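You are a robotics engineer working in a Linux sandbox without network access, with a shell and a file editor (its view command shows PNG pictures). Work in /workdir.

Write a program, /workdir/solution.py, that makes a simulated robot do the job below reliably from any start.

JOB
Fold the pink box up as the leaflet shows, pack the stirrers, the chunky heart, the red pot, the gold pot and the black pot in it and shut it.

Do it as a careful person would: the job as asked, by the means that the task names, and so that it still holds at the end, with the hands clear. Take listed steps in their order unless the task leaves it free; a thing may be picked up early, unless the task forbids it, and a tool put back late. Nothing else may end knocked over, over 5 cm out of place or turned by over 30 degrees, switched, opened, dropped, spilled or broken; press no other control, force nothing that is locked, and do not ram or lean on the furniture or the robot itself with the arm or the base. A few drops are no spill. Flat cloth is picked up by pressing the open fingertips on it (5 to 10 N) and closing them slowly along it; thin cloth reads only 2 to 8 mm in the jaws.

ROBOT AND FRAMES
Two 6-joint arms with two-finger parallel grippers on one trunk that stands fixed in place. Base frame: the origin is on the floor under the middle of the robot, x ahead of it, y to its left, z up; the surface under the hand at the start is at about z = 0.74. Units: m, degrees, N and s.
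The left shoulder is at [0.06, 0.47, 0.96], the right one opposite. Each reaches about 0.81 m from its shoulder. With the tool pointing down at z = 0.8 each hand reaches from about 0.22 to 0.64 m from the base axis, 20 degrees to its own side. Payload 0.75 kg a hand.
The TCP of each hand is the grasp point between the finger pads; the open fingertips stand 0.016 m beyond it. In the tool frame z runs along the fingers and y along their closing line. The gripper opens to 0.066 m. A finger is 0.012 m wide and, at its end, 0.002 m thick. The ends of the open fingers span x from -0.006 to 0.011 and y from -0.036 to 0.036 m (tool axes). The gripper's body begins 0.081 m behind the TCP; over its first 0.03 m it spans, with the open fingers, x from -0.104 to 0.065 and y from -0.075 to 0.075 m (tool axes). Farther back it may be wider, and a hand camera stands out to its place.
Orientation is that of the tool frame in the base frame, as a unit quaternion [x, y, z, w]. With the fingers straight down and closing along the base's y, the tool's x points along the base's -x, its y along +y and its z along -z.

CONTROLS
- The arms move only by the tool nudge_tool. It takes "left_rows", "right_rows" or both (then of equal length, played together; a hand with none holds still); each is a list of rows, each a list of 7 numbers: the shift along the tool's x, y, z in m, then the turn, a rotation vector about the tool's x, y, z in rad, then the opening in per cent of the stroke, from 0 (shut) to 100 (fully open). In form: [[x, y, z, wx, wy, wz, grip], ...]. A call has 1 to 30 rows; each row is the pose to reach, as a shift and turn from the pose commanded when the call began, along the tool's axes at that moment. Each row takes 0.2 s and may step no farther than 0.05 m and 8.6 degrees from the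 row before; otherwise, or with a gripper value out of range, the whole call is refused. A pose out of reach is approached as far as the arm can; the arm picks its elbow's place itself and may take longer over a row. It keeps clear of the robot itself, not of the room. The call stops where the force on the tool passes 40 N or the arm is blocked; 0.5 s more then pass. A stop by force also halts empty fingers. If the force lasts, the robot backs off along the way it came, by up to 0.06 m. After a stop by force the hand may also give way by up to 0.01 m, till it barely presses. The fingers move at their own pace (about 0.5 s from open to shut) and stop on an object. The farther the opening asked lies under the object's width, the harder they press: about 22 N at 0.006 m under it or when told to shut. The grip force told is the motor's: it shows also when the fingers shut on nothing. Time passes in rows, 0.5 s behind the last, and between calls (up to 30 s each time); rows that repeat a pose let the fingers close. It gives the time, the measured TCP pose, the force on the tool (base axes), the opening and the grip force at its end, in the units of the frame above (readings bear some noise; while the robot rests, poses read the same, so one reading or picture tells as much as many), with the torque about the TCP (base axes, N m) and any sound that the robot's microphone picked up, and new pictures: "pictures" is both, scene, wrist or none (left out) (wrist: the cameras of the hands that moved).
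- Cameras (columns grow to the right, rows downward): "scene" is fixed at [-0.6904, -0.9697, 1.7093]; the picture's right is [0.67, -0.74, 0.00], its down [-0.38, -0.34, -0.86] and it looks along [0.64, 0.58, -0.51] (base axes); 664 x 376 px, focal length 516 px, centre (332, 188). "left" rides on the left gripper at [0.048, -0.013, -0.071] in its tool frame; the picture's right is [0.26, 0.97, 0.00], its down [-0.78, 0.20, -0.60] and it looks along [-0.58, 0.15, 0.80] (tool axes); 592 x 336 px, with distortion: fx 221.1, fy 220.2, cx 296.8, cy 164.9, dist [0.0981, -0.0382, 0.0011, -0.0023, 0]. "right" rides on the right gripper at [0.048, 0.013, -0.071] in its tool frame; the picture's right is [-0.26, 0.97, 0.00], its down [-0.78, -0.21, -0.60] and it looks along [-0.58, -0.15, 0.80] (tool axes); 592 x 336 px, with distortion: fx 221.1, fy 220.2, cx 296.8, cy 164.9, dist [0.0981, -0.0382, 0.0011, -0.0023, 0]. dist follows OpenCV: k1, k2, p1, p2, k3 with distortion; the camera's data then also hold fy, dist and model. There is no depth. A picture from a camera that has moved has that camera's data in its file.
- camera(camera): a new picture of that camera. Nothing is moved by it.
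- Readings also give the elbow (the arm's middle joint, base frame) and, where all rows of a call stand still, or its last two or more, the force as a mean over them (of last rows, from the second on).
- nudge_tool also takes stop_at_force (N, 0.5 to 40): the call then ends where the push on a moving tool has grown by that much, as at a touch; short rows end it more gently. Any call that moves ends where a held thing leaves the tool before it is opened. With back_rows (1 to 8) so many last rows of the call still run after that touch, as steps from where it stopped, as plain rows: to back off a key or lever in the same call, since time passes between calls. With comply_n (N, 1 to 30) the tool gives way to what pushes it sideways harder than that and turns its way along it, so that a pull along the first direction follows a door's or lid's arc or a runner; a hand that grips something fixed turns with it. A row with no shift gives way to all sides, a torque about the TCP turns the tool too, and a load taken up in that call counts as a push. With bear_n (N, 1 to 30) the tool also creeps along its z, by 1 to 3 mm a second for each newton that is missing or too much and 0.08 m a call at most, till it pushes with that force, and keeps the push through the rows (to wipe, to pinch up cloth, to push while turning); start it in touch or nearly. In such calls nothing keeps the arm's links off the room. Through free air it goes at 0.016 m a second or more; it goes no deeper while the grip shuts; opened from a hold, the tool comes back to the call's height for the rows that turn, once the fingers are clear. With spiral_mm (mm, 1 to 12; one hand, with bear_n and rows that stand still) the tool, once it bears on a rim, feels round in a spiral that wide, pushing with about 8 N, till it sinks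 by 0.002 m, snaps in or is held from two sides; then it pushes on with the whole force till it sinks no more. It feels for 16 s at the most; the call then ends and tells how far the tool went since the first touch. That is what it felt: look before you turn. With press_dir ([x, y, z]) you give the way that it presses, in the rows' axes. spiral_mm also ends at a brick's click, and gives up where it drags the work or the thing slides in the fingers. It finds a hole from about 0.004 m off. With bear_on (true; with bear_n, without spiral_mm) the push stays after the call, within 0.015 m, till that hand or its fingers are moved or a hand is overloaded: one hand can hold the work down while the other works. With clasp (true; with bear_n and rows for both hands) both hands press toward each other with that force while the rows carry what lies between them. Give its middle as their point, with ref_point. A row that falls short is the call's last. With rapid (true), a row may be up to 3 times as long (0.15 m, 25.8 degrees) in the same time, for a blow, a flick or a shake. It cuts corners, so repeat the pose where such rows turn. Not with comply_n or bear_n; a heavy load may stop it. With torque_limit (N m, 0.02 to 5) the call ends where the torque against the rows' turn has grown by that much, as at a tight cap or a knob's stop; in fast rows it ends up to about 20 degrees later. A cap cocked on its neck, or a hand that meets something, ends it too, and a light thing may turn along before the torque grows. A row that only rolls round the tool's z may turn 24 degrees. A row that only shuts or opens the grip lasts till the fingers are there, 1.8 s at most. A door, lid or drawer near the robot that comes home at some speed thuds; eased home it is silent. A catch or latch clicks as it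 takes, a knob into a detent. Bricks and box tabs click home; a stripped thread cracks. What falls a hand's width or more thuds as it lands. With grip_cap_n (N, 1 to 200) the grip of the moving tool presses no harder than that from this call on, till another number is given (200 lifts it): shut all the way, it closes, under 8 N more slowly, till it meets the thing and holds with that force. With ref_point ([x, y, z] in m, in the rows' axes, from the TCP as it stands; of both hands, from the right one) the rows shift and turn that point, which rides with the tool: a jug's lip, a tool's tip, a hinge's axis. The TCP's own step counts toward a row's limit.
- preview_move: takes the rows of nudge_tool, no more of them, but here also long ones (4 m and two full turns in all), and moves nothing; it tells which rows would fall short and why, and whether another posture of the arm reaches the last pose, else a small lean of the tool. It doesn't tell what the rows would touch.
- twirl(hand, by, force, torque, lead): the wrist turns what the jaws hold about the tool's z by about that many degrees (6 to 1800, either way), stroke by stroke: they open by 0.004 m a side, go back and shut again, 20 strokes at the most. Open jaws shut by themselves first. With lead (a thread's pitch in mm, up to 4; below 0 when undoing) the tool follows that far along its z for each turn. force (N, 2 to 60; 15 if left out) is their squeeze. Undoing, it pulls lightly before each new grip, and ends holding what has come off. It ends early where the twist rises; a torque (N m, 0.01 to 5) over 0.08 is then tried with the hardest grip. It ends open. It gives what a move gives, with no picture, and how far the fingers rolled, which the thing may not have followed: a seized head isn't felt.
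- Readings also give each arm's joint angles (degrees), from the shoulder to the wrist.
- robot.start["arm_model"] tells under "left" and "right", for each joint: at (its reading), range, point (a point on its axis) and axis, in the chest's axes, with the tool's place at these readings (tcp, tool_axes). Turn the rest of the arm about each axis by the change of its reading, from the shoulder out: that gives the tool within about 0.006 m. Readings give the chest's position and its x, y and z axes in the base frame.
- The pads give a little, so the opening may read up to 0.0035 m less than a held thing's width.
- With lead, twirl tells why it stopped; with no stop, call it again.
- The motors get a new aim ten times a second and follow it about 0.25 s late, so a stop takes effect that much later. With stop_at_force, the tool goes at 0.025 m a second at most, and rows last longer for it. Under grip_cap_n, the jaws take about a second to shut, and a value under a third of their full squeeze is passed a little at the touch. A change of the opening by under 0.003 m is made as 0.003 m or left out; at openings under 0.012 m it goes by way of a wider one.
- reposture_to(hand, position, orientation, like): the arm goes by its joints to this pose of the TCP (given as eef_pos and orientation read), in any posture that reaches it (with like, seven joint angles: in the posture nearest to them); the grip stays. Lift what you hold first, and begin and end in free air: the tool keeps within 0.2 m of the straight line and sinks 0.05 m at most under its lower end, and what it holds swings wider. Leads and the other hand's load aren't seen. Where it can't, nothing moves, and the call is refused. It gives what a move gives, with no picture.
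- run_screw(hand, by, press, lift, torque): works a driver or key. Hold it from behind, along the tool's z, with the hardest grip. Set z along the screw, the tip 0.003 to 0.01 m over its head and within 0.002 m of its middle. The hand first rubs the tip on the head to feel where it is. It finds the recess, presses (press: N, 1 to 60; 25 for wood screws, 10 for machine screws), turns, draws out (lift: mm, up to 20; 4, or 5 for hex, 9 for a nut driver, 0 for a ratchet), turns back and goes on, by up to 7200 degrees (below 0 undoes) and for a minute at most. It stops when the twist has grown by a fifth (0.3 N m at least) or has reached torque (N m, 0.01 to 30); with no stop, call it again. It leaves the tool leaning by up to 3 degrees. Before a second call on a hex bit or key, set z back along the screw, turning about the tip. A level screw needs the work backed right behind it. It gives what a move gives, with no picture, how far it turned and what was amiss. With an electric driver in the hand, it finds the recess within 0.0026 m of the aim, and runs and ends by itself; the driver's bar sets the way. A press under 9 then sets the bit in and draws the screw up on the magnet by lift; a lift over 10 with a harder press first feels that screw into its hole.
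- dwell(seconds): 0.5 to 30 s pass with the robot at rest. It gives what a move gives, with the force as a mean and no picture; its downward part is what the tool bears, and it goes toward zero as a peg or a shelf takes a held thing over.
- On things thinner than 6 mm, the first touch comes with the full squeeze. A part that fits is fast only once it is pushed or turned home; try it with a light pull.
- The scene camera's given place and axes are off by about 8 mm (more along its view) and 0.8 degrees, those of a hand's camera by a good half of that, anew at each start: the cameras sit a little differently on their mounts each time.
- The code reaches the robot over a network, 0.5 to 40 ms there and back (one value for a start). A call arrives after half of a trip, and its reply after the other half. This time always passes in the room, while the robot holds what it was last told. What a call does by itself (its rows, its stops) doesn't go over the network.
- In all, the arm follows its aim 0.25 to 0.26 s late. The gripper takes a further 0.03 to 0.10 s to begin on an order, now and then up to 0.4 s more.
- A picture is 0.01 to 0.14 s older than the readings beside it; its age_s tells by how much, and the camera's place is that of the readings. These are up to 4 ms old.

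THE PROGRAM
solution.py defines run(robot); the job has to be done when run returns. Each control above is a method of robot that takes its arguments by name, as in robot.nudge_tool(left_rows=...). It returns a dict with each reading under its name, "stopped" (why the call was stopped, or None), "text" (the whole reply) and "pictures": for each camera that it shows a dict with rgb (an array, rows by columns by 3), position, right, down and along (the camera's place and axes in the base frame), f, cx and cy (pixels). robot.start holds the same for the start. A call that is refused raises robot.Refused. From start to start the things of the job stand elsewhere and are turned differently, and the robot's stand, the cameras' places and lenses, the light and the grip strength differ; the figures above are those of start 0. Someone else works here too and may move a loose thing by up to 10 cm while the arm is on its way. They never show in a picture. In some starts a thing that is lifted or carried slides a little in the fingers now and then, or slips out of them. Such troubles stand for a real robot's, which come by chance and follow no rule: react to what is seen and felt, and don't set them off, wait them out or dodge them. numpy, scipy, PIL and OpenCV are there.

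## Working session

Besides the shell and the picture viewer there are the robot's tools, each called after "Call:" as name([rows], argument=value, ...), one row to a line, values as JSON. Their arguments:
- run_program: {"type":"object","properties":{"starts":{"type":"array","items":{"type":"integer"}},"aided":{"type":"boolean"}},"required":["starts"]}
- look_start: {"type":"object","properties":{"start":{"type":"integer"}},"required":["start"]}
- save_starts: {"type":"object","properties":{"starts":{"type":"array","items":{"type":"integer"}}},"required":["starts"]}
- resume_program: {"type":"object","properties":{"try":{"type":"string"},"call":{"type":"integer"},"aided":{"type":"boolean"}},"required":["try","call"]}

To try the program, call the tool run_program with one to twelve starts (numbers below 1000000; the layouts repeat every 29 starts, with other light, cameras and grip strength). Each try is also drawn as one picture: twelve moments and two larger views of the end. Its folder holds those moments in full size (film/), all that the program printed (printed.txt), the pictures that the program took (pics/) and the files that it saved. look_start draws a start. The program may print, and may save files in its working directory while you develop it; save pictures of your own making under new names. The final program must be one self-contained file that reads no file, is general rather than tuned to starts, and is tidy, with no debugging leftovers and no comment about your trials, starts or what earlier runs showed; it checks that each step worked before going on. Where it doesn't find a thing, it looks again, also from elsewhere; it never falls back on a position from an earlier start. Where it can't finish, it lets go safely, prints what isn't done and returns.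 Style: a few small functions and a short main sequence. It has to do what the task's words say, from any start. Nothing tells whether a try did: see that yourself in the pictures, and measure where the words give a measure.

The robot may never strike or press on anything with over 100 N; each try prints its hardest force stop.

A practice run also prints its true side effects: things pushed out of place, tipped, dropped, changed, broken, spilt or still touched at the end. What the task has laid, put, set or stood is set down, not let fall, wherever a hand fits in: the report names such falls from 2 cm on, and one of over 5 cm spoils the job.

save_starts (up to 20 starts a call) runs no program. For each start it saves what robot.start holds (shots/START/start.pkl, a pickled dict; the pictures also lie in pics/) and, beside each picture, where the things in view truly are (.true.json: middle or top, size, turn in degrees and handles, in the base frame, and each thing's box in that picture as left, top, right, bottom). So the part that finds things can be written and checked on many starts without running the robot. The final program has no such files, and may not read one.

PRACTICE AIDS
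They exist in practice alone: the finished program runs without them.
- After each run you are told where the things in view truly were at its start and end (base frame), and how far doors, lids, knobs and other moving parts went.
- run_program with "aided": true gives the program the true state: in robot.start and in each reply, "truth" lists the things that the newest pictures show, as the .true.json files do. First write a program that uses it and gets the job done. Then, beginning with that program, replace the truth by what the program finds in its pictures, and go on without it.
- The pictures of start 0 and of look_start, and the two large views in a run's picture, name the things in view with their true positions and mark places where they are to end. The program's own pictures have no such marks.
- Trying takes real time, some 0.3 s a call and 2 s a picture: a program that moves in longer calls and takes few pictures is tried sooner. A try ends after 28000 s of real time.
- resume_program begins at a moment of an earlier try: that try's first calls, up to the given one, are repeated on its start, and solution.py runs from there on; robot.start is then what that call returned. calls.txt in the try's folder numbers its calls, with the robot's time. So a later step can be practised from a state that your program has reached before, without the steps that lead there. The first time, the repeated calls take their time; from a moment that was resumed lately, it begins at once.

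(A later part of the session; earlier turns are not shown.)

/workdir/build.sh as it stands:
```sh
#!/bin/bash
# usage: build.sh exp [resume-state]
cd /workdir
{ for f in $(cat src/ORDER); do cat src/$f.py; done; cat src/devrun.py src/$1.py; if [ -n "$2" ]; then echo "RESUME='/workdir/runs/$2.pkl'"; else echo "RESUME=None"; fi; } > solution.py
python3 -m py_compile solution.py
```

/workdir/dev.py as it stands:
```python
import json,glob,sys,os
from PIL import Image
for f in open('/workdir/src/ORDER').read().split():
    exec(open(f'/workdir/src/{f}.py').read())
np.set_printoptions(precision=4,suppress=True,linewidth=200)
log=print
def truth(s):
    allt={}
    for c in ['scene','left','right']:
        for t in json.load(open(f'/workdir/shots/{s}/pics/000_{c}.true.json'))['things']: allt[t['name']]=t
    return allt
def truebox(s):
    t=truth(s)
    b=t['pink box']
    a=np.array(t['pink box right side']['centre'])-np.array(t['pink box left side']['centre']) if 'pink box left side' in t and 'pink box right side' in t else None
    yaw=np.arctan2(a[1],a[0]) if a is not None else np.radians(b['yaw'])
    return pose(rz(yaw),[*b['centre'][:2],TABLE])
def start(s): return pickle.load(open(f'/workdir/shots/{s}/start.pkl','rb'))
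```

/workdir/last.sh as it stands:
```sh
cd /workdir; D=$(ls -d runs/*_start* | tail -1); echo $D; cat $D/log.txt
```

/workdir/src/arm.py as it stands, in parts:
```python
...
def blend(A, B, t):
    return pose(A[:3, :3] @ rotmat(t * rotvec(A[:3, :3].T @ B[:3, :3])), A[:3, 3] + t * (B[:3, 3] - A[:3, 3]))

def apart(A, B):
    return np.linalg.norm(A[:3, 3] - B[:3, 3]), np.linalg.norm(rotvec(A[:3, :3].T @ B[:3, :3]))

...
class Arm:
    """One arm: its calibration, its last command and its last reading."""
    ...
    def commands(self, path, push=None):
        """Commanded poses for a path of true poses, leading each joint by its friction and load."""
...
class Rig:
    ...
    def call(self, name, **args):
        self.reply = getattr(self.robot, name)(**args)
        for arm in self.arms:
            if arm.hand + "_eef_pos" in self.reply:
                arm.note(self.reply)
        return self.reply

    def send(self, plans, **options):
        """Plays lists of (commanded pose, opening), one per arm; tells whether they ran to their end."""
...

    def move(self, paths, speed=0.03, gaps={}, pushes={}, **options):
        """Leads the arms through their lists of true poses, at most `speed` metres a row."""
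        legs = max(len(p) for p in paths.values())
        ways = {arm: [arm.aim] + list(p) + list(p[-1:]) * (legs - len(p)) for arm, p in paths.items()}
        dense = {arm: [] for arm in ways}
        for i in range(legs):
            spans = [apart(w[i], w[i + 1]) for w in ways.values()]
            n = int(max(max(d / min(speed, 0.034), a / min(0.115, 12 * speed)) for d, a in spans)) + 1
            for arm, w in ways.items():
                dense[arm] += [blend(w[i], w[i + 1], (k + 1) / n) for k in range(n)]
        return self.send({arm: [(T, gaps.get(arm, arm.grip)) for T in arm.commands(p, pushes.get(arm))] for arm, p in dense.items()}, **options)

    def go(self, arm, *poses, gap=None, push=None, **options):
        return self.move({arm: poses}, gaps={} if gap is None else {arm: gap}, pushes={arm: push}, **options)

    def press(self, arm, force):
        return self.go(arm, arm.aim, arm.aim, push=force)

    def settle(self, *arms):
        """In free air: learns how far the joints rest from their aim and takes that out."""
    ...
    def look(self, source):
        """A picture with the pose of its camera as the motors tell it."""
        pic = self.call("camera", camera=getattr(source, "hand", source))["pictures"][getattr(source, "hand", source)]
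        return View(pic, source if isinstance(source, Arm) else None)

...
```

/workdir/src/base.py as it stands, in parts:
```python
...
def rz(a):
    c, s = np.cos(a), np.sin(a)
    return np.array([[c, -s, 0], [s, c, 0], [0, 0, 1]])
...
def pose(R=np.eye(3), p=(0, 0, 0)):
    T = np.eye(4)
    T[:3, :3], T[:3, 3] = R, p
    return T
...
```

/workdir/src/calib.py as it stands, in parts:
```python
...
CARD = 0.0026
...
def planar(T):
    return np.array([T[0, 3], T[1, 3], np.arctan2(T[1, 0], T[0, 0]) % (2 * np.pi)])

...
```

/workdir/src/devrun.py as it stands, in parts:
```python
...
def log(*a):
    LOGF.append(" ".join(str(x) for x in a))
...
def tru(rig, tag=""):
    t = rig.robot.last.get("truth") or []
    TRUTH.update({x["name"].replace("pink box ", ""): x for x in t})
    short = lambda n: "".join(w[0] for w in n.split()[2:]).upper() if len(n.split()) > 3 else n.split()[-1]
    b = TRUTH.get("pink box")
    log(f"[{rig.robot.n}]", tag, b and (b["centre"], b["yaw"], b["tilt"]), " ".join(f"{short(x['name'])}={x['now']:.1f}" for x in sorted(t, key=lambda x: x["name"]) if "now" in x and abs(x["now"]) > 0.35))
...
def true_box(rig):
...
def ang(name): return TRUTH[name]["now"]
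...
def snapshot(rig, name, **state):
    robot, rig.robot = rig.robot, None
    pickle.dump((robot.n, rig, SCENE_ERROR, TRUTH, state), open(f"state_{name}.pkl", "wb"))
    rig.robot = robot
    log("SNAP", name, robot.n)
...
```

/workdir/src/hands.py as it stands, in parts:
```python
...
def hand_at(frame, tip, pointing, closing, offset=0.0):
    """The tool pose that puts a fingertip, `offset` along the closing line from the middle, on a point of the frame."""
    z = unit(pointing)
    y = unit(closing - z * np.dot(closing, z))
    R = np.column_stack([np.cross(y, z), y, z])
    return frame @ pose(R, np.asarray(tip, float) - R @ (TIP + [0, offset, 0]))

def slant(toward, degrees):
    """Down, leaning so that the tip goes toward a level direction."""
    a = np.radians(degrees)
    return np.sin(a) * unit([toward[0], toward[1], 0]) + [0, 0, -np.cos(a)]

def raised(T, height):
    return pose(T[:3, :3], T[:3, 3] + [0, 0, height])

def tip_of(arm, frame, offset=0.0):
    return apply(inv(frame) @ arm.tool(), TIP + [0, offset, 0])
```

```bash
cd /workdir
python3 - <<'EOF'
exec(open('dev.py').read())
for s in range(29):
    t=truth(s); b=planar(truebox(s)); l=t.get('box leaflet')
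    its=[t[k]['centre'] for k in ('stirrers','chunky heart','red pot','gold pot','black pot') if k in t]
    if l:
        yaw=np.radians(l['yaw']); R=rz(yaw)[:2,:2]
        c=[np.array(l['centre'][:2])+R@[a*l['size'][0]/2,bb*l['size'][1]/2] for a in(-1,1) for bb in (-1,1)]
        c=sorted(c,key=lambda p:p[0])[:2]; c=sorted(c,key=lambda p:p[1])
        print(s,b[:2].round(3),round(np.degrees(b[2])),'leaf',np.round(c,3).ravel(),l['yaw'],'items ymin',min(i[1] for i in its),'far',max(np.hypot(i[0]-.06,i[1]-.47) for i in its).round(2))
    else: print(s,b[:2].round(3),round(np.degrees(b[2])),'no leaf','items ymin',min(i[1] for i in its),'far',max(np.hypot(i[0]-.06,i[1]-.47) for i in its).round(2))
print(l)
EOF
```

```text
0 [ 0.397 -0.073] 157 no leaf items ymin 0.155 far 0.47
1 [ 0.335 -0.096] 198 no leaf items ymin 0.105 far 0.58
2 [ 0.379 -0.1  ] 153 no leaf items ymin 0.116 far 0.58
3 [ 0.4   -0.047] 162 no leaf items ymin 0.206 far 0.53
4 [ 0.428 -0.074] 180 no leaf items ymin 0.185 far 0.58
5 [ 0.396 -0.075] 148 no leaf items ymin 0.132 far 0.59
6 [ 0.418 -0.027] 179 no leaf items ymin 0.184 far 0.53
7 [ 0.414 -0.136] 170 no leaf items ymin 0.124 far 0.61
8 [ 0.33 -0.06] 152 no leaf items ymin 0.183 far 0.54
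9 [ 0.447 -0.141] 158 no leaf items ymin 0.114 far 0.65
10 [ 0.427 -0.152] 175 no leaf items ymin 0.107 far 0.62
11 [ 0.345 -0.037] 166 no leaf items ymin 0.189 far 0.57
12 [ 0.416 -0.146] 198 no leaf items ymin 0.107 far 0.59
13 [ 0.393 -0.103] 192 no leaf items ymin 0.128 far 0.43
14 [ 0.429 -0.071] 184 no leaf items ymin 0.183 far 0.54
15 [ 0.293 -0.137] 152 leaf [ 0.518 -0.273  0.518  0.147] -90.0 items ymin 0.111 far 0.53
16 [ 0.366 -0.132] 168 no leaf items ymin 0.084 far 0.59
17 [ 0.367 -0.12 ] 163 no leaf items ymin 0.13 far 0.59
18 [ 0.412 -0.142] 191 no leaf items ymin 0.14 far 0.57
19 [ 0.397 -0.094] 152 no leaf items ymin 0.216 far 0.51
20 [ 0.382 -0.135] 173 no leaf items ymin 0.175 far 0.58
21 [ 0.367 -0.062] 190 no leaf items ymin 0.228 far 0.55
22 [ 0.432 -0.062] 183 no leaf items ymin 0.201 far 0.6
23 [ 0.323 -0.031] 198 no leaf items ymin 0.165 far 0.54
24 [ 0.445 -0.126] 177 no leaf items ymin 0.134 far 0.58
25 [ 0.377 -0.043] 190 no leaf items ymin 0.146 far 0.6
26 [ 0.392 -0.074] 196 no leaf items ymin 0.181 far 0.55
27 [ 0.392 -0.148] 147 no leaf items ymin 0.107 far 0.54
28 [ 0.439 -0.119] 190 no leaf items ymin 0.172 far 0.61
None
```

```bash
cd /workdir; cat > src/e9.py <<'EOF'
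def experiment(rig, box=None):
    L,R=rig.arms
    def show(tag):
        g=R.gap/2
        tru(rig,f"{tag} B{(tip_of(R,B,-g)*1e3).round(1)} L{(tip_of(L,B)*1e3).round(1)} {R.force}")
    B=box
    rig.press(R,[0,0,0]); B=true_box(rig)@pose(rz(0.0056),[0.0007,-0.0015,0])
    def P(x,z,lean=15): return hand_at(B,[x,0.05,z],slant(X,lean),X,-0.033)
    def arc(a,r): return P(-0.0965-r*np.cos(np.radians(a)),0.001+r*np.sin(np.radians(a)))
    rig.go(R,raised(R.aim,0.06),P(-0.16,0.06),P(-0.16,0.008))
    H=hand_at(B,[0.02,-0.05,0.005],slant([-0.2,1],40),X)
    rig.go(L,raised(H,0.1),raised(H,0.015),gap=0)
    rig.go(L,H,speed=0.005);rig.press(L,[0,0,-18]);show('pin')
    for top in (75,90,105,120,135,150,160,170):
        rig.go(R,arc(15,0.046),*[arc(a,0.038) for a in range(30,top,15)],arc(top,0.038),speed=0.01);show(f'arc {top}')
        rig.go(R,*[arc(a,0.038) for a in range(top,30,-15)],arc(25,0.05),speed=0.015);show(f'back')
        if ang('left side')>86: break
    snapshot(rig,'up',box=B)
EOF
./build.sh e9 016_start11/state_up
```

```text
(no output)
```

Call:
resume_program(try="016_start11", call=59, aided=true)

```text
start 11: the program ran to its end; ended at 165 s after 21 calls; force stops 0; side effects: kit box is still touched; picture: runs/017_start11/film.png
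truly, at the start (base frame, m): pink box middle [0.345, -0.037, 0.741], turned 166.0 degrees; stirrers middle [0.307, 0.361, 0.748], turned 99.0 degrees; pink box inside top [0.344, -0.039, 0.743], turned 166.0 degrees; chunky heart middle [0.427, 0.291, 0.749], turned -54.0 degrees; red pot middle [0.362, 0.205, 0.755], turned 173.0 degrees; gold pot middle [0.585, 0.246, 0.755], turned 53.0 degrees; black pot middle [0.507, 0.189, 0.755], turned -34.0 degrees; pink box right side middle [0.226, -0.008, 0.741], turned to 0.0 degrees (shut 90.0, open 0.0); pink box right front ear middle [0.254, 0.101, 0.741], turned to -0.0 degrees (shut 90.0, open 0.0); pink box front wall middle [0.372, 0.072, 0.741], turned to -0.0 degrees (shut 90.0, open 0.0); pink box right back ear middle [0.199, -0.116, 0.741], turned to 0.0 degrees (shut 90.0, open 0.0); pink box back wall middle [0.318, -0.146, 0.741], turned to -0.0 degrees (shut 90.0, open 0.0); pink box wall top middle [0.379, 0.1, 0.741], turned to -0.0 degrees (shut 90.0, open 0.0); pink box inner wall middle [0.386, 0.127, 0.741], turned to -0.0 degrees (shut 90.0, open 0.0); pink box left side middle [0.463, -0.067, 0.741], turned to 0.0 degrees (shut 90.0, open 0.0); pink box left front ear middle [0.49, 0.042, 0.741], turned to -0.0 degrees (shut 90.0, open 0.0)
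truly, at the end (base frame, m): pink box middle [0.338, -0.041, 0.741], turned 162.0 degrees; stirrers middle [0.307, 0.361, 0.748], turned 99.0 degrees; chunky heart middle [0.427, 0.291, 0.749], turned -54.0 degrees; red pot middle [0.362, 0.205, 0.755], turned 173.0 degrees; gold pot middle [0.585, 0.246, 0.755], turned 53.0 degrees; black pot middle [0.507, 0.189, 0.755], turned -34.0 degrees; pink box left side middle [0.438, -0.073, 0.766], turned to 70.6 degrees (shut 90.0, open 0.0); pink box front wall middle [0.372, 0.066, 0.742], turned to 0.4 degrees (shut 90.0, open 0.0); pink box left back ear middle [0.404, -0.18, 0.765], turned to -1.2 degrees (shut 90.0, open 0.0); pink box wall top middle [0.381, 0.094, 0.742], turned to -0.2 degrees (shut 90.0, open 0.0); pink box inner wall middle [0.39, 0.121, 0.742], turned to -0.1 degrees (shut 90.0, open 0.0); pink box right front ear middle [0.256, 0.104, 0.742], turned to 0.4 degrees (shut 90.0, open 0.0); pink box right side middle [0.221, -0.003, 0.742], turned to 0.1 degrees (shut 90.0, open 0.0); pink box left front ear middle [0.473, 0.034, 0.765], turned to -1.2 degrees (shut 90.0, open 0.0); pink box back wall middle [0.303, -0.148, 0.741], turned to 0.0 degrees (shut 90.0, open 0.0); pink box left lid wing middle [0.376, -0.287, 0.742], turned to 0.1 degrees (shut 90.0, open 0.0)
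truly, parts that move: pink box right side turns from 90 (shut) to 0 (open) degrees: 0 at the start, 0 to 0.1 on the way, 0.1 at the end; pink box right front ear turns from 90 (shut) to 0 (open) degrees: -0 at the start, -0 to 0.4 on the way, 0.4 at the end; pink box front wall turns from 90 (shut) to 0 (open) degrees: -0 at the start, -0 to 0.9 on the way, 0.4 at the end; pink box right back ear turns from 90 (shut) to 0 (open) degrees: 0 at the start, 0 to 0 on the way, 0 at the end; pink box back wall turns from 90 (shut) to 0 (open) degrees: -0 at the start, -0 to 0.2 on the way, 0 at the end; pink box wall top turns from 90 (shut) to 0 (open) degrees: -0 at the start, -0.2 to -0 on the way, -0.2 at the end; pink box inner wall turns from 90 (shut) to 0 (open) degrees: -0 at the start, -0.1 to -0 on the way, -0.1 at the end; pink box left side turns from 90 (shut) to 0 (open) degrees: 0 at the start, 0 to 135.5 on the way, 70.6 at the end
```

```bash
cd /workdir; ./last.sh
```

```text
runs/017_start11
[64] pin B[-162.2   51.4    7.5] L[ 18.2 -48.3   6.5] [-1.8 -1.1  2.5] ([0.342, -0.039, 0.741], 165.0, 0) FW=0.8 LS=27.6 RFE=0.4
[65] arc 75 B[-115.1   55.7   33.9] L[ 18.5 -47.5   6.7] [17.2 10.6 -7.1] ([0.341, -0.039, 0.741], 164.0, 0) FW=0.8 LS=62.7 RFE=0.4
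[66] back B[-141.4   50.1   23.1] L[ 18.5 -47.5   6.7] [-14.2  -9.6   2.3] ([0.341, -0.039, 0.741], 164.0, 0) FW=0.8 LS=30.7 RFE=0.4
[67] arc 90 B[-107.9   54.    36.7] L[ 18.7 -47.2   6.7] [16.6 10.2 -4.9] ([0.34, -0.04, 0.741], 163.0, 0) FW=0.8 LS=71.1 RFE=0.4
[68] back B[-142.1   50.4   22.2] L[ 18.7 -47.1   6.7] [-14.  -10.    1.6] ([0.34, -0.04, 0.741], 163.0, 0) FW=0.8 LS=33.9 RFE=0.4
[69] arc 105 B[-102.1   53.8   37. ] L[ 19.3 -46.5   6.7] [17.1  8.7 -4.4] ([0.339, -0.04, 0.741], 163.0, 0) FW=0.8 LS=76.8 RFE=0.4
[70] back B[-141.7   50.    24.3] L[ 19.4 -46.4   6.7] [-12.4 -10.    2.7] ([0.339, -0.04, 0.741], 163.0, 0) FW=0.8 LS=37.4 RFE=0.4
[71] arc 120 B[-96.4  53.7  37. ] L[ 19.4 -46.3   6.7] [16.7  7.6 -1.7] ([0.339, -0.04, 0.741], 163.0, 0) FW=0.8 LS=85.2 RFE=0.4
[72] back B[-142.8   50.3   23.4] L[ 19.5 -46.1   6.7] [-13.7  -9.3   2.3] ([0.338, -0.041, 0.741], 162.0, 0) FW=0.8 LS=41.6 RFE=0.4
[73] arc 135 B[-88.1  54.3  32.6] L[ 19.5 -46.1   6.7] [14.9  6.   0. ] ([0.338, -0.041, 0.741], 162.0, 0) FW=0.8 LS=99.2 RFE=0.4
[74] back B[-142.8   50.5   22.8] L[ 19.6 -46.    6.7] [-13.7 -10.2   1.8] ([0.338, -0.041, 0.741], 162.0, 0) FW=0.8 LS=48.9 RFE=0.4
[75] arc 150 B[-81.4  52.6  26. ] L[ 19.6 -45.9   6.7] [8.8 1.7 4.6] ([0.338, -0.041, 0.741], 162.0, 0) FW=0.8 LS=115.8 RFE=0.4
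[76] back B[-142.3   50.1   22.8] L[ 19.6 -45.9   6.7] [-14.   -9.6   2.2] ([0.338, -0.041, 0.741], 162.0, 0) FW=0.8 LS=58.0 RFE=0.4
[77] arc 160 B[-76.9  52.1  22.3] L[ 19.5 -45.9   6.7] [ 6.8 -1.2  7.4] ([0.338, -0.041, 0.741], 162.0, 0) FW=0.5 LS=128.6 RFE=0.4
[78] back B[-142.7   49.6   22.9] L[ 19.6 -45.9   6.7] [-13.9 -10.5   2.9] ([0.338, -0.041, 0.741], 162.0, 0) FW=0.5 LS=64.9 RFE=0.4
[79] arc 170 B[-75.3  49.8  19.7] L[ 19.4 -46.    6.6] [ 6.2  0.  12.4] ([0.338, -0.041, 0.741], 162.0, 0) FW=0.4 LBE=-1.7 LFE=-1.8 LS=135.5 RFE=0.4
[80] back B[-143.5   52.1   24.5] L[ 19.6 -45.8   6.8] [-14.2 -10.3   2.2] ([0.338, -0.041, 0.741], 162.0, 0) FW=0.4 LBE=-1.2 LFE=-1.2 LS=70.6 RFE=0.4
SNAP up 80
real 29 cpu 0
```

```bash
cd /workdir; cat > src/e9.py <<'EOF'
def experiment(rig, box=None):
    L,R=rig.arms
    def show(tag):
        g=R.gap/2
        tru(rig,f"{tag} B{(tip_of(R,B,-g)*1e3).round(1)} {R.force}")
    B=box
    def P(x,z,lean=15): return hand_at(B,[x,0.05,z],slant(X,lean),X,-0.033)
    def arc(a,r): return P(-0.0965-r*np.cos(np.radians(a)),0.001+r*np.sin(np.radians(a)))
    rig.call('dwell',seconds=20);show('rest 20')
    for top,wait in ((150,10),(150,30),(150,30),(165,30)):
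        rig.go(R,*[arc(a,0.038) for a in range(45,top,15)],arc(top,0.038),speed=0.01);show(f'arc {top}')
        rig.call('dwell',seconds=wait);show(f'held {wait}')
        rig.go(R,*[arc(a,0.038) for a in range(top,30,-15)],arc(35,0.05),speed=0.015);show(f'back')
        rig.call('dwell',seconds=10);show('rest 10')
EOF
./build.sh e9 017_start11/state_up
```

```text
(no output)
```

Call:
resume_program(try="017_start11", call=80, aided=true)

```text
start 11: the program ran to its end; ended at 349 s after 17 calls; force stops 0; side effects: kit box is still touched; picture: runs/018_start11/film.png
truly, at the start (base frame, m): pink box middle [0.345, -0.037, 0.741], turned 166.0 degrees; stirrers middle [0.307, 0.361, 0.748], turned 99.0 degrees; pink box inside top [0.344, -0.039, 0.743], turned 166.0 degrees; chunky heart middle [0.427, 0.291, 0.749], turned -54.0 degrees; red pot middle [0.362, 0.205, 0.755], turned 173.0 degrees; gold pot middle [0.585, 0.246, 0.755], turned 53.0 degrees; black pot middle [0.507, 0.189, 0.755], turned -34.0 degrees; pink box right side middle [0.226, -0.008, 0.741], turned to 0.0 degrees (shut 90.0, open 0.0); pink box right front ear middle [0.254, 0.101, 0.741], turned to -0.0 degrees (shut 90.0, open 0.0); pink box front wall middle [0.372, 0.072, 0.741], turned to -0.0 degrees (shut 90.0, open 0.0); pink box right back ear middle [0.199, -0.116, 0.741], turned to 0.0 degrees (shut 90.0, open 0.0); pink box back wall middle [0.318, -0.146, 0.741], turned to -0.0 degrees (shut 90.0, open 0.0); pink box wall top middle [0.379, 0.1, 0.741], turned to -0.0 degrees (shut 90.0, open 0.0); pink box inner wall middle [0.386, 0.127, 0.741], turned to -0.0 degrees (shut 90.0, open 0.0); pink box left side middle [0.463, -0.067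, 0.741], turned to 0.0 degrees (shut 90.0, open 0.0); pink box left front ear middle [0.49, 0.042, 0.741], turned to -0.0 degrees (shut 90.0, open 0.0)
truly, at the end (base frame, m): pink box middle [0.338, -0.041, 0.741], turned 162.0 degrees; stirrers middle [0.307, 0.361, 0.748], turned 99.0 degrees; chunky heart middle [0.427, 0.291, 0.749], turned -54.0 degrees; red pot middle [0.362, 0.205, 0.755], turned 173.0 degrees; gold pot middle [0.585, 0.246, 0.755], turned 53.0 degrees; black pot middle [0.507, 0.189, 0.755], turned -34.0 degrees; pink box left side middle [0.433, -0.072, 0.767], turned to 82.7 degrees (shut 90.0, open 0.0); pink box front wall middle [0.373, 0.066, 0.742], turned to 0.3 degrees (shut 90.0, open 0.0); pink box left back ear middle [0.398, -0.178, 0.767], turned to -1.0 degrees (shut 90.0, open 0.0); pink box wall top middle [0.382, 0.093, 0.742], turned to -0.2 degrees (shut 90.0, open 0.0); pink box inner wall middle [0.39, 0.12, 0.742], turned to -0.1 degrees (shut 90.0, open 0.0); pink box right front ear middle [0.257, 0.104, 0.742], turned to 0.3 degrees (shut 90.0, open 0.0); pink box right side middle [0.222, -0.003, 0.742], turned to 0.1 degrees (shut 90.0, open 0.0); pink box left front ear middle [0.468, 0.035, 0.767], turned to -1.0 degrees (shut 90.0, open 0.0); pink box back wall middle [0.303, -0.148, 0.742], turned to 0.0 degrees (shut 90.0, open 0.0); pink box left lid wing middle [0.375, -0.287, 0.742], turned to 0.1 degrees (shut 90.0, open 0.0)
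truly, parts that move: pink box right side turns from 90 (shut) to 0 (open) degrees: 0 at the start, 0 to 0.1 on the way, 0.1 at the end; pink box right front ear turns from 90 (shut) to 0 (open) degrees: -0 at the start, -0 to 0.4 on the way, 0.3 at the end; pink box front wall turns from 90 (shut) to 0 (open) degrees: -0 at the start, -0 to 0.9 on the way, 0.3 at the end; pink box right back ear turns from 90 (shut) to 0 (open) degrees: 0 at the start, 0 to 0 on the way, 0 at the end; pink box back wall turns from 90 (shut) to 0 (open) degrees: -0 at the start, -0 to 0.1 on the way, 0 at the end; pink box wall top turns from 90 (shut) to 0 (open) degrees: -0 at the start, -0.2 to -0 on the way, -0.2 at the end; pink box inner wall turns from 90 (shut) to 0 (open) degrees: -0 at the start, -0.1 to -0 on the way, -0.1 at the end; pink box left side turns from 90 (shut) to 0 (open) degrees: 0 at the start, 0 to 138.8 on the way, 82.7 at the end
```

```bash
cd /workdir; ./last.sh
```

```text
runs/018_start11
[81] rest 20 B[-145.    50.8   23.9] [-4.8 -3.3  1.6] ([0.338, -0.041, 0.741], 162.0, 0) FW=0.4 LBE=-1.2 LFE=-1.2 LS=70.6 RFE=0.4
[82] arc 150 B[-72.6  50.6  24.7] [5.6 2.6 5.4] ([0.338, -0.041, 0.741], 162.0, 0) FW=0.4 LBE=-1.2 LFE=-1.2 LS=132.6 RFE=0.4
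[83] held 10 B[-71.5  50.7  23.3] [ 2.7 -2.5  5.7] ([0.338, -0.041, 0.741], 162.0, 0) LBE=-2.1 LFE=-2.1 LS=135.4 RFE=0.4
[84] back B[-138.    50.2   30.9] [-13.9  -9.1   2.3] ([0.338, -0.041, 0.741], 162.0, 0) LBE=-1.3 LFE=-1.3 LS=79.9 RFE=0.4
[85] rest 10 B[-139.4   49.3   31.5] [-8.3 -6.   1.5] ([0.338, -0.041, 0.741], 162.0, 0) LBE=-1.3 LFE=-1.3 LS=79.9 RFE=0.4
[86] arc 150 B[-72.3  50.8  23.9] [4.6 0.5 6.2] ([0.338, -0.041, 0.741], 162.0, 0) LBE=-1.3 LFE=-1.2 LS=133.7 RFE=0.4
[87] held 30 B[-71.6  50.7  22.9] [ 3.2 -1.7  6.7] ([0.338, -0.041, 0.741], 162.0, 0) LBE=-2.8 LFE=-2.8 LS=135.8
[88] back B[-140.    50.3   30.8] [-12.5 -10.4   2. ] ([0.338, -0.041, 0.741], 162.0, 0) LBE=-1.2 LFE=-1.2 LS=80.8
[89] rest 10 B[-141.2   49.7   30.9] [-6.3 -4.5  1.2] ([0.338, -0.041, 0.741], 162.0, 0) LBE=-1.2 LFE=-1.2 LS=80.8
[90] arc 150 B[-72.9  51.2  23.4] [6.3 1.7 5.4] ([0.338, -0.041, 0.741], 162.0, 0) LBE=-1.2 LFE=-1.2 LS=134.0
[91] held 30 B[-72.1  51.3  22.5] [ 2.9 -1.3  5. ] ([0.338, -0.041, 0.741], 162.0, 0) LBE=-1.9 LFE=-1.9 LS=135.3
[92] back B[-138.7   51.3   30.6] [-13.6 -10.1   1.7] ([0.338, -0.041, 0.741], 162.0, 0) LBE=-1.3 LFE=-1.3 LS=80.8
[93] rest 10 B[-140.4   50.2   31.4] [-8.5 -5.8  1.4] ([0.338, -0.041, 0.741], 162.0, 0) LBE=-1.3 LFE=-1.3 LS=80.8
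[94] arc 165 B[-72.7  49.4  21.8] [ 4.9 -0.5  9.9] ([0.338, -0.041, 0.741], 162.0, 0) LBE=-2.6 LFE=-2.6 LS=135.9
[95] held 30 B[-72.   49.1  20.4] [ 3.4 -1.6 10.1] ([0.338, -0.041, 0.741], 162.0, 0) LBE=-8.6 LFE=-8.6 LS=138.8
[96] back B[-139.2   50.7   30.6] [-14.   -9.3   1.9] ([0.338, -0.041, 0.741], 162.0, 0) LBE=-1.0 LFE=-1.0 LS=82.7
[97] rest 10 B[-140.4   49.9   31. ] [-8.1 -5.9  2.4] ([0.338, -0.041, 0.741], 162.0, 0) LBE=-1.0 LFE=-1.0 LS=82.7
real 101 cpu 0
```

```bash
cd /workdir
python3 - <<'EOF'
s=open('/workdir/src/arm.py').read()
old=s[s.index("    def move(self"):s.index("    def go(self")]
new='''    def move(self, paths, speed=0.03, gaps={}, pushes={}, **options):
        """Leads the arms through their lists of true poses, at most `speed` metres a row.

        An arm's opening is one value or one for each pose; its push grows evenly to the given force."""
        legs = max(len(p) for p in paths.values())
        ways = {arm: [arm.aim] + list(p) + list(p[-1:]) * (legs - len(p)) for arm, p in paths.items()}
        marks = []
        for i in range(legs):
            spans = [apart(w[i], w[i + 1]) for w in ways.values()]
            n = int(max(max(d / min(speed, 0.034), a / min(0.115, 8 * speed)) for d, a in spans)) + 1
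            marks += [(i, (k + 1) / n) for k in range(n)]
        plans = {}
        for arm, w in ways.items():
            gap = gaps.get(arm, arm.grip)
            openings = np.interp([i + t for i, t in marks], range(legs + 1), [arm.grip, *gap] if np.ndim(gap) else [gap] * (legs + 1))
            plans[arm] = list(zip(arm.commands([blend(w[i], w[i + 1], t) for i, t in marks], pushes.get(arm)), openings))
        return self.send(plans, **options)

'''
s=s.replace(old,new)
open('/workdir/src/arm.py','w').write(s)
EOF
cat > src/e10.py <<'EOF'
def experiment(rig, box=None):
    L,R=rig.arms
    rig.go(L,L.aim);tru(rig)
    F=box@pose(p=[-0.0965,0,0]); W=0.0512; a=0.0093
    def show(tag):
        g=R.gap/2
        tru(rig,f"{tag} B{(tip_of(R,F,-g)*1e3).round(1)} A{(tip_of(R,F,g)*1e3).round(1)} gap {R.gap} {rig.reply['right_gripper_force']} {R.force}")
    def P(lean,g,z=CARD): return hand_at(F,[a,0.0,z],slant(-X,lean),X,g/2)
    rig.go(R,P(-2.5,0.066,0.12),P(-2.5,0.066,0.015),gap=0.066)
    rig.go(R,P(-2.5,0.066),speed=0.006)
    rig.press(R,[0,0,-24]);show('press')
    rest=0
    for top in (13,28,42,45):
        log('---',top)
        g=W*np.cos(np.radians(rest))+a
        rig.go(R,*[P(-2.5,g)]*3,gap=g-0.012,grip_cap_n=15);show('shut')
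        g=R.gap
        for lean in np.linspace(-2.5,top,1+int(top/10+0.5))[1:]:
            g=R.gap
            rig.go(R,P(lean,g-0.002),gap=g-0.009,speed=0.003);show(f'lean {lean:.0f}')
        for i in range(9):
            g=R.gap
            rig.go(R,*[P(top,g-0.002)]*2,gap=max(g-0.009,0.001),speed=0.003);show('close')
            if R.gap>g-0.001 or R.gap<0.009: break
        rig.call('dwell',seconds=5);show('dwell')
        reached=ang('left side')
        if reached>100: break
        rig.go(R,P(top,(0.066+R.gap)/2),P(top,0.066),gap=[(0.066+R.gap)/2,0.066],speed=0.003);show('open')
        rig.go(R,P(-2.5,0.066),speed=0.008);show('back')
        rest=ang('left side')
    rig.look(R)
    rig.press(R,[0,0,0]);show('unpress')
    rig.go(R,P(top,0.03,0.006),P(top,0.06,0.008),gap=[0.03,0.06],speed=0.004);show('open')
    rig.go(R,P(10,0.06,0.1));show('out')
EOF
./build.sh e10 011_start11/state_cal
```

```text
(no output)
```

Call:
resume_program(try="011_start11", call=25, aided=true)

```text
start 11: the program ran to its end; ended at 146 s after 49 calls; force stops 1, the hardest at 40 N; side effects: none; picture: runs/019_start11/film.png
truly, at the start (base frame, m): pink box middle [0.345, -0.037, 0.741], turned 166.0 degrees; stirrers middle [0.307, 0.361, 0.748], turned 99.0 degrees; pink box inside top [0.344, -0.039, 0.743], turned 166.0 degrees; chunky heart middle [0.427, 0.291, 0.749], turned -54.0 degrees; red pot middle [0.362, 0.205, 0.755], turned 173.0 degrees; gold pot middle [0.585, 0.246, 0.755], turned 53.0 degrees; black pot middle [0.507, 0.189, 0.755], turned -34.0 degrees; pink box right side middle [0.226, -0.008, 0.741], turned to 0.0 degrees (shut 90.0, open 0.0); pink box right front ear middle [0.254, 0.101, 0.741], turned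 to -0.0 degrees (shut 90.0, open 0.0); pink box front wall middle [0.372, 0.072, 0.741], turned to -0.0 degrees (shut 90.0, open 0.0); pink box right back ear middle [0.199, -0.116, 0.741], turned to 0.0 degrees (shut 90.0, open 0.0); pink box back wall middle [0.318, -0.146, 0.741], turned to -0.0 degrees (shut 90.0, open 0.0); pink box wall top middle [0.379, 0.1, 0.741], turned to -0.0 degrees (shut 90.0, open 0.0); pink box inner wall middle [0.386, 0.127, 0.741], turned to -0.0 degrees (shut 90.0, open 0.0); pink box left side middle [0.463, -0.067, 0.741], turned to 0.0 degrees (shut 90.0, open 0.0); pink box left front ear middle [0.49, 0.042, 0.741], turned to -0.0 degrees (shut 90.0, open 0.0)
truly, at the end (base frame, m): pink box middle [0.334, -0.031, 0.741], turned 164.0 degrees; stirrers middle [0.307, 0.361, 0.748], turned 99.0 degrees; chunky heart middle [0.427, 0.291, 0.749], turned -54.0 degrees; red pot middle [0.362, 0.205, 0.755], turned 173.0 degrees; gold pot middle [0.585, 0.246, 0.755], turned 53.0 degrees; black pot middle [0.507, 0.189, 0.755], turned -34.0 degrees; pink box left side middle [0.452, -0.065, 0.742], turned to 0.5 degrees (shut 90.0, open 0.0); pink box left front ear middle [0.483, 0.043, 0.742], turned to 0.7 degrees (shut 90.0, open 0.0); pink box left back ear middle [0.42, -0.172, 0.742], turned to 0.3 degrees (shut 90.0, open 0.0); pink box front wall middle [0.365, 0.077, 0.742], turned to 0.5 degrees (shut 90.0, open 0.0); box leaflet middle [0.677, -0.088, 0.873], turned -92.0 degrees; pink box back wall middle [0.303, -0.139, 0.742], turned to 0.0 degrees (shut 90.0, open 0.0); pink box wall top middle [0.373, 0.105, 0.742], turned to -0.1 degrees (shut 90.0, open 0.0); pink box inner wall middle [0.381, 0.132, 0.742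], turned to -0.0 degrees (shut 90.0, open 0.0); pink box left lid wing middle [0.38, -0.276, 0.742], turned to 0.0 degrees (shut 90.0, open 0.0); pink box right side middle [0.217, 0.003, 0.742], turned to 0.1 degrees (shut 90.0, open 0.0)
truly, parts that move: pink box right side turns from 90 (shut) to 0 (open) degrees: 0 at the start, 0 to 0.1 on the way, 0.1 at the end; pink box right front ear turns from 90 (shut) to 0 (open) degrees: -0 at the start, -0 to -0 on the way, -0 at the end; pink box front wall turns from 90 (shut) to 0 (open) degrees: -0 at the start, -0 to 0.5 on the way, 0.5 at the end; pink box right back ear turns from 90 (shut) to 0 (open) degrees: 0 at the start, 0 to 0 on the way, 0 at the end; pink box back wall turns from 90 (shut) to 0 (open) degrees: -0 at the start, -0 to 0.1 on the way, 0 at the end; pink box wall top turns from 90 (shut) to 0 (open) degrees: -0 at the start, -0.1 to -0 on the way, -0.1 at the end; pink box inner wall turns from 90 (shut) to 0 (open) degrees: -0 at the start, -0 to -0 on the way, -0 at the end; pink box left side turns from 90 (shut) to 0 (open) degrees: 0 at the start, 0 to 15.5 on the way, 0.5 at the end
```

```bash
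cd /workdir; ./last.sh
```

```text
runs/019_start11
[26]  ([0.345, -0.037, 0.741], 166.0, 0) 
[29] press B[-58.7  -0.1   0.9] A[ 6.9 -0.1  3.5] gap 0.0656 0.1 [ 3.8  4.1 27.4] ([0.345, -0.037, 0.741], 166.0, 0) 
--- 13
[30] shut B[-51.6   0.2   1.2] A[5.7 0.1 3.6] gap 0.0573 13.0 [-6.9 -6.7 19.6] ([0.346, -0.037, 0.741], 166.0, 0) 
[31] lean 13 B[-48.3   1.6  15.7] A[4.5 0.9 3.8] gap 0.0541 13.7 [11.   9.5 17. ] ([0.345, -0.037, 0.741], 166.0, 0) LS=15.5
[32] close B[-39.7   2.1  13.2] A[2.7 1.4 3.5] gap 0.0435 0.0 [10.2  8.7 18.3] ([0.344, -0.037, 0.741], 166.0, 0) 
[33] close B[-30.5   1.9  11.2] A[2.5 1.3 3.8] gap 0.0338 0.0 [10.9  7.9 18.6] ([0.345, -0.038, 0.741], 166.0, 0) 
[34] close B[-20.9   1.9   8.9] A[1.9 1.6 3.8] gap 0.0233 0.0 [11.2  9.3 17.5] ([0.345, -0.038, 0.741], 166.0, 0) 
[35] close B[-11.    1.8   6.8] A[1.5 1.6 3.9] gap 0.0128 0.0 [10.3  8.6 17. ] ([0.346, -0.038, 0.741], 166.0, 0) 
[36] close B[-7.6  2.4  6.3] A[2.1 2.2 4. ] gap 0.0099 0.0 [ 7.7  3.1 16.5] ([0.345, -0.038, 0.741], 166.0, 0) 
STOP 37 stopped in row 2 (right hand): the force on the tool passed its limit at 40 N (the readings are from after the stop); the commanded pose is now the me
[37] close B[1.3 2.2 4. ] A[1.3 2.2 4. ] gap 0.0 0.0 [-0.7 -2.   0.7] ([0.346, -0.038, 0.741], 165.0, 0) LS=0.4
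[38] dwell B[1.3 2.2 4.3] A[1.3 2.2 4.3] gap 0.0 0.2 [-0.8 -0.7  0.1] ([0.346, -0.038, 0.741], 165.0, 0) LS=0.4
[39] open B[-52.    3.   17.1] A[12.1  1.8  3.8] gap 0.0655 0.1 [-8.  -9.1 19.7] ([0.337, -0.037, 0.741], 166.0, 0) LS=0.4
[40] back B[-53.8   1.6   1. ] A[11.   1.4  3.8] gap 0.0649 0.1 [-15.2 -12.8  20.8] ([0.337, -0.037, 0.741], 166.0, 0) LS=0.4
--- 28
[41] shut B[-48.5   1.3   1.4] A[3.9 0.8 3.8] gap 0.0525 10.3 [11.   9.1 13. ] ([0.343, -0.036, 0.741], 166.0, 0) LS=0.5
[42] lean 8 B[-44.4   3.6   9.9] A[1.9 2.3 4.2] gap 0.0466 8.0 [13.1 10.  10.7] ([0.34, -0.035, 0.741], 165.0, 0) LFE=0.4 LS=10.5
[43] lean 18 B[-35.1   5.5  14.9] A[0.9 4.2 3.9] gap 0.0377 0.1 [10.6  6.9 11.6] ([0.338, -0.036, 0.741], 164.0, 0) LFE=0.4
[44] lean 28 B[-24.1   5.7  16.4] A[0.2 4.6 4.3] gap 0.0272 0.0 [10.4  8.  10.2] ([0.339, -0.036, 0.742], 164.0, 0) LFE=0.4
[45] close B[-14.7   5.5  11.7] A[-0.2  4.9  4.4] gap 0.0163 0.1 [ 9.6  8.3 10.8] ([0.339, -0.036, 0.742], 164.0, 0) LFE=0.4
[46] close B[-9.1  5.7  9.1] A[0.6 5.2 4.1] gap 0.0109 0.1 [ 4.5  0.1 12.1] ([0.339, -0.036, 0.742], 164.0, 0) LFE=0.4
[47] close B[-4.7  5.4  7. ] A[0.9 5.2 4.1] gap 0.0063 0.0 [ 5.4 -0.4 12. ] ([0.338, -0.036, 0.742], 164.0, 0) LFE=0.4
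[48] dwell B[0.3 5.2 4.4] A[0.6 5.2 4.3] gap 0.0003 0.1 [ 4.9  0.7 11.2] ([0.338, -0.036, 0.742], 164.0, 0) LFE=0.4
[49] open B[-47.5   4.5  33.1] A[10.6  2.3  4.2] gap 0.0649 0.1 [ -7.5 -10.6  14.9] ([0.329, -0.033, 0.742], 165.0, 0) FW=0.5 LFE=0.4
[50] back B[-55.5   2.3   0.9] A[9.4 1.8 3.6] gap 0.0649 0.1 [-14.1 -12.2  20.3] ([0.33, -0.032, 0.741], 165.0, 0) FW=0.5 LFE=0.4 LS=0.5
--- 42
[51] shut B[-46.6   1.5   1. ] A[2.4 0.9 3.5] gap 0.0491 0.3 [ 2.6  1.5 12.9] ([0.336, -0.032, 0.742], 164.0, 0) LFE=0.4
[52] lean 9 B[-37.4   2.6   9.4] A[1.6 1.8 3.7] gap 0.0394 0.2 [12.5 10.   9.9] ([0.337, -0.033, 0.741], 164.0, 0) LFE=0.4
[53] lean 20 B[-26.1   3.2  13.3] A[1.5 2.3 4. ] gap 0.0292 0.1 [11.  10.   9.3] ([0.337, -0.033, 0.741], 164.0, 0) LFE=0.4
[54] lean 31 B[-15.3   3.6  13.5] A[0.8 2.9 4.4] gap 0.0185 0.1 [10.3  8.4 10.6] ([0.337, -0.033, 0.742], 164.0, 0) LFE=0.4
[55] lean 42 B[-4.1  3.7  8.6] A[0.5 3.5 4.6] gap 0.0061 0.1 [ 0.  -5.8 20.1] ([0.338, -0.034, 0.742], 164.0, 0) LFE=0.4
[56] close B[0.2 3.6 3.9] A[0.2 3.6 3.9] gap 0.0 4.2 [ 3.2 -2.3 20.3] ([0.338, -0.034, 0.741], 164.0, 0) LFE=0.4
[57] dwell B[0.3 3.7 3.9] A[0.3 3.7 3.9] gap 0.0 4.4 [ 2.8 -1.9 20.4] ([0.338, -0.034, 0.741], 164.0, 0) LFE=0.4
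[58] open B[-43.5   3.8  46.2] A[4.8 1.1 4.9] gap 0.0636 0.1 [-1.1 -5.2 13. ] ([0.334, -0.031, 0.742], 164.0, 0) FW=0.5 LFE=0.6
[59] back B[-60.8   1.3   1.1] A[4.7 0.6 3.5] gap 0.0656 0.1 [-6.1 -5.7 14.4] ([0.334, -0.031, 0.741], 164.0, 0) FW=0.5 LFE=0.6
--- 45
[60] shut B[-47.3   0.9   1.5] A[1.3 0.5 3.7] gap 0.0486 0.1 [11.   9.5 11.2] ([0.337, -0.031, 0.742], 164.0, 0) LFE=0.6
[61] lean 7 B[-37.6   3.    8.1] A[1.3 2.1 3.7] gap 0.0391 0.0 [11.5 10.5  9.3] ([0.337, -0.032, 0.741], 164.0, 0) LFE=0.6
[62] lean 16 B[-26.8   3.6  11.7] A[1.3 2.7 3.9] gap 0.0292 0.0 [11.6 10.1  9.4] ([0.336, -0.033, 0.741], 164.0, 0) LFE=0.6
[63] lean 26 B[-15.9   4.   12.5] A[1.9 3.3 4.4] gap 0.0196 0.0 [ 4.9  1.4 10.3] ([0.336, -0.033, 0.742], 164.0, 0) LFE=0.6
[64] lean 36 B[-5.5  3.9  8.8] A[1.4 3.6 4.2] gap 0.0083 0.1 [ 5.   3.3 18. ] ([0.336, -0.033, 0.742], 164.0, 0) LFE=0.6
[65] lean 45 B[0.5 3.5 4. ] A[0.5 3.5 4. ] gap 0.0 0.1 [ 1.8  1.  21.9] ([0.337, -0.034, 0.742], 164.0, 0) LFE=0.6
[66] close B[0.6 3.5 4.1] A[0.6 3.5 4.1] gap 0.0 0.0 [ 1.7 -3.4 23.2] ([0.337, -0.034, 0.742], 164.0, 0) LFE=0.6
[67] dwell B[0.6 3.5 4. ] A[0.6 3.5 4. ] gap 0.0 0.0 [ 2.7 -3.2 22.9] ([0.337, -0.033, 0.742], 164.0, 0) LFE=0.6
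[68] open B[-42.5   4.4  48.3] A[4.1 1.3 4.8] gap 0.0638 0.0 [-0.6 -5.5 14.6] ([0.334, -0.031, 0.742], 164.0, 0) FW=0.5 LFE=0.7
[69] back B[-61.9   2.    1.1] A[4.1 1.1 3.6] gap 0.066 0.1 [ -9.4 -10.1  16.3] ([0.334, -0.031, 0.741], 164.0, 0) FW=0.5 LFE=0.7
[71] unpress B[-61.6  -0.3   3.1] A[ 4.3 -1.4  6. ] gap 0.066 0.1 [-4.8 -5.1 -3.4] ([0.334, -0.031, 0.741], 164.0, 0) FW=0.5 LFE=0.7 LS=0.5
[73] open B[-35.   -5.1  63.9] A[ 6.9 -6.9 21. ] gap 0.06 0.0 [ 3.5  6.3 -6.1] ([0.334, -0.031, 0.741], 164.0, 0) FW=0.5 LFE=0.7 LS=0.5
[74] out B[-52.4  -4.  126. ] A[  6.6  -4.7 115. ] gap 0.06 0.1 [-10.8 -11.2  -1.3] ([0.334, -0.031, 0.741], 164.0, 0) FW=0.5 LFE=0.7 LS=0.5
real 62 cpu 1
```

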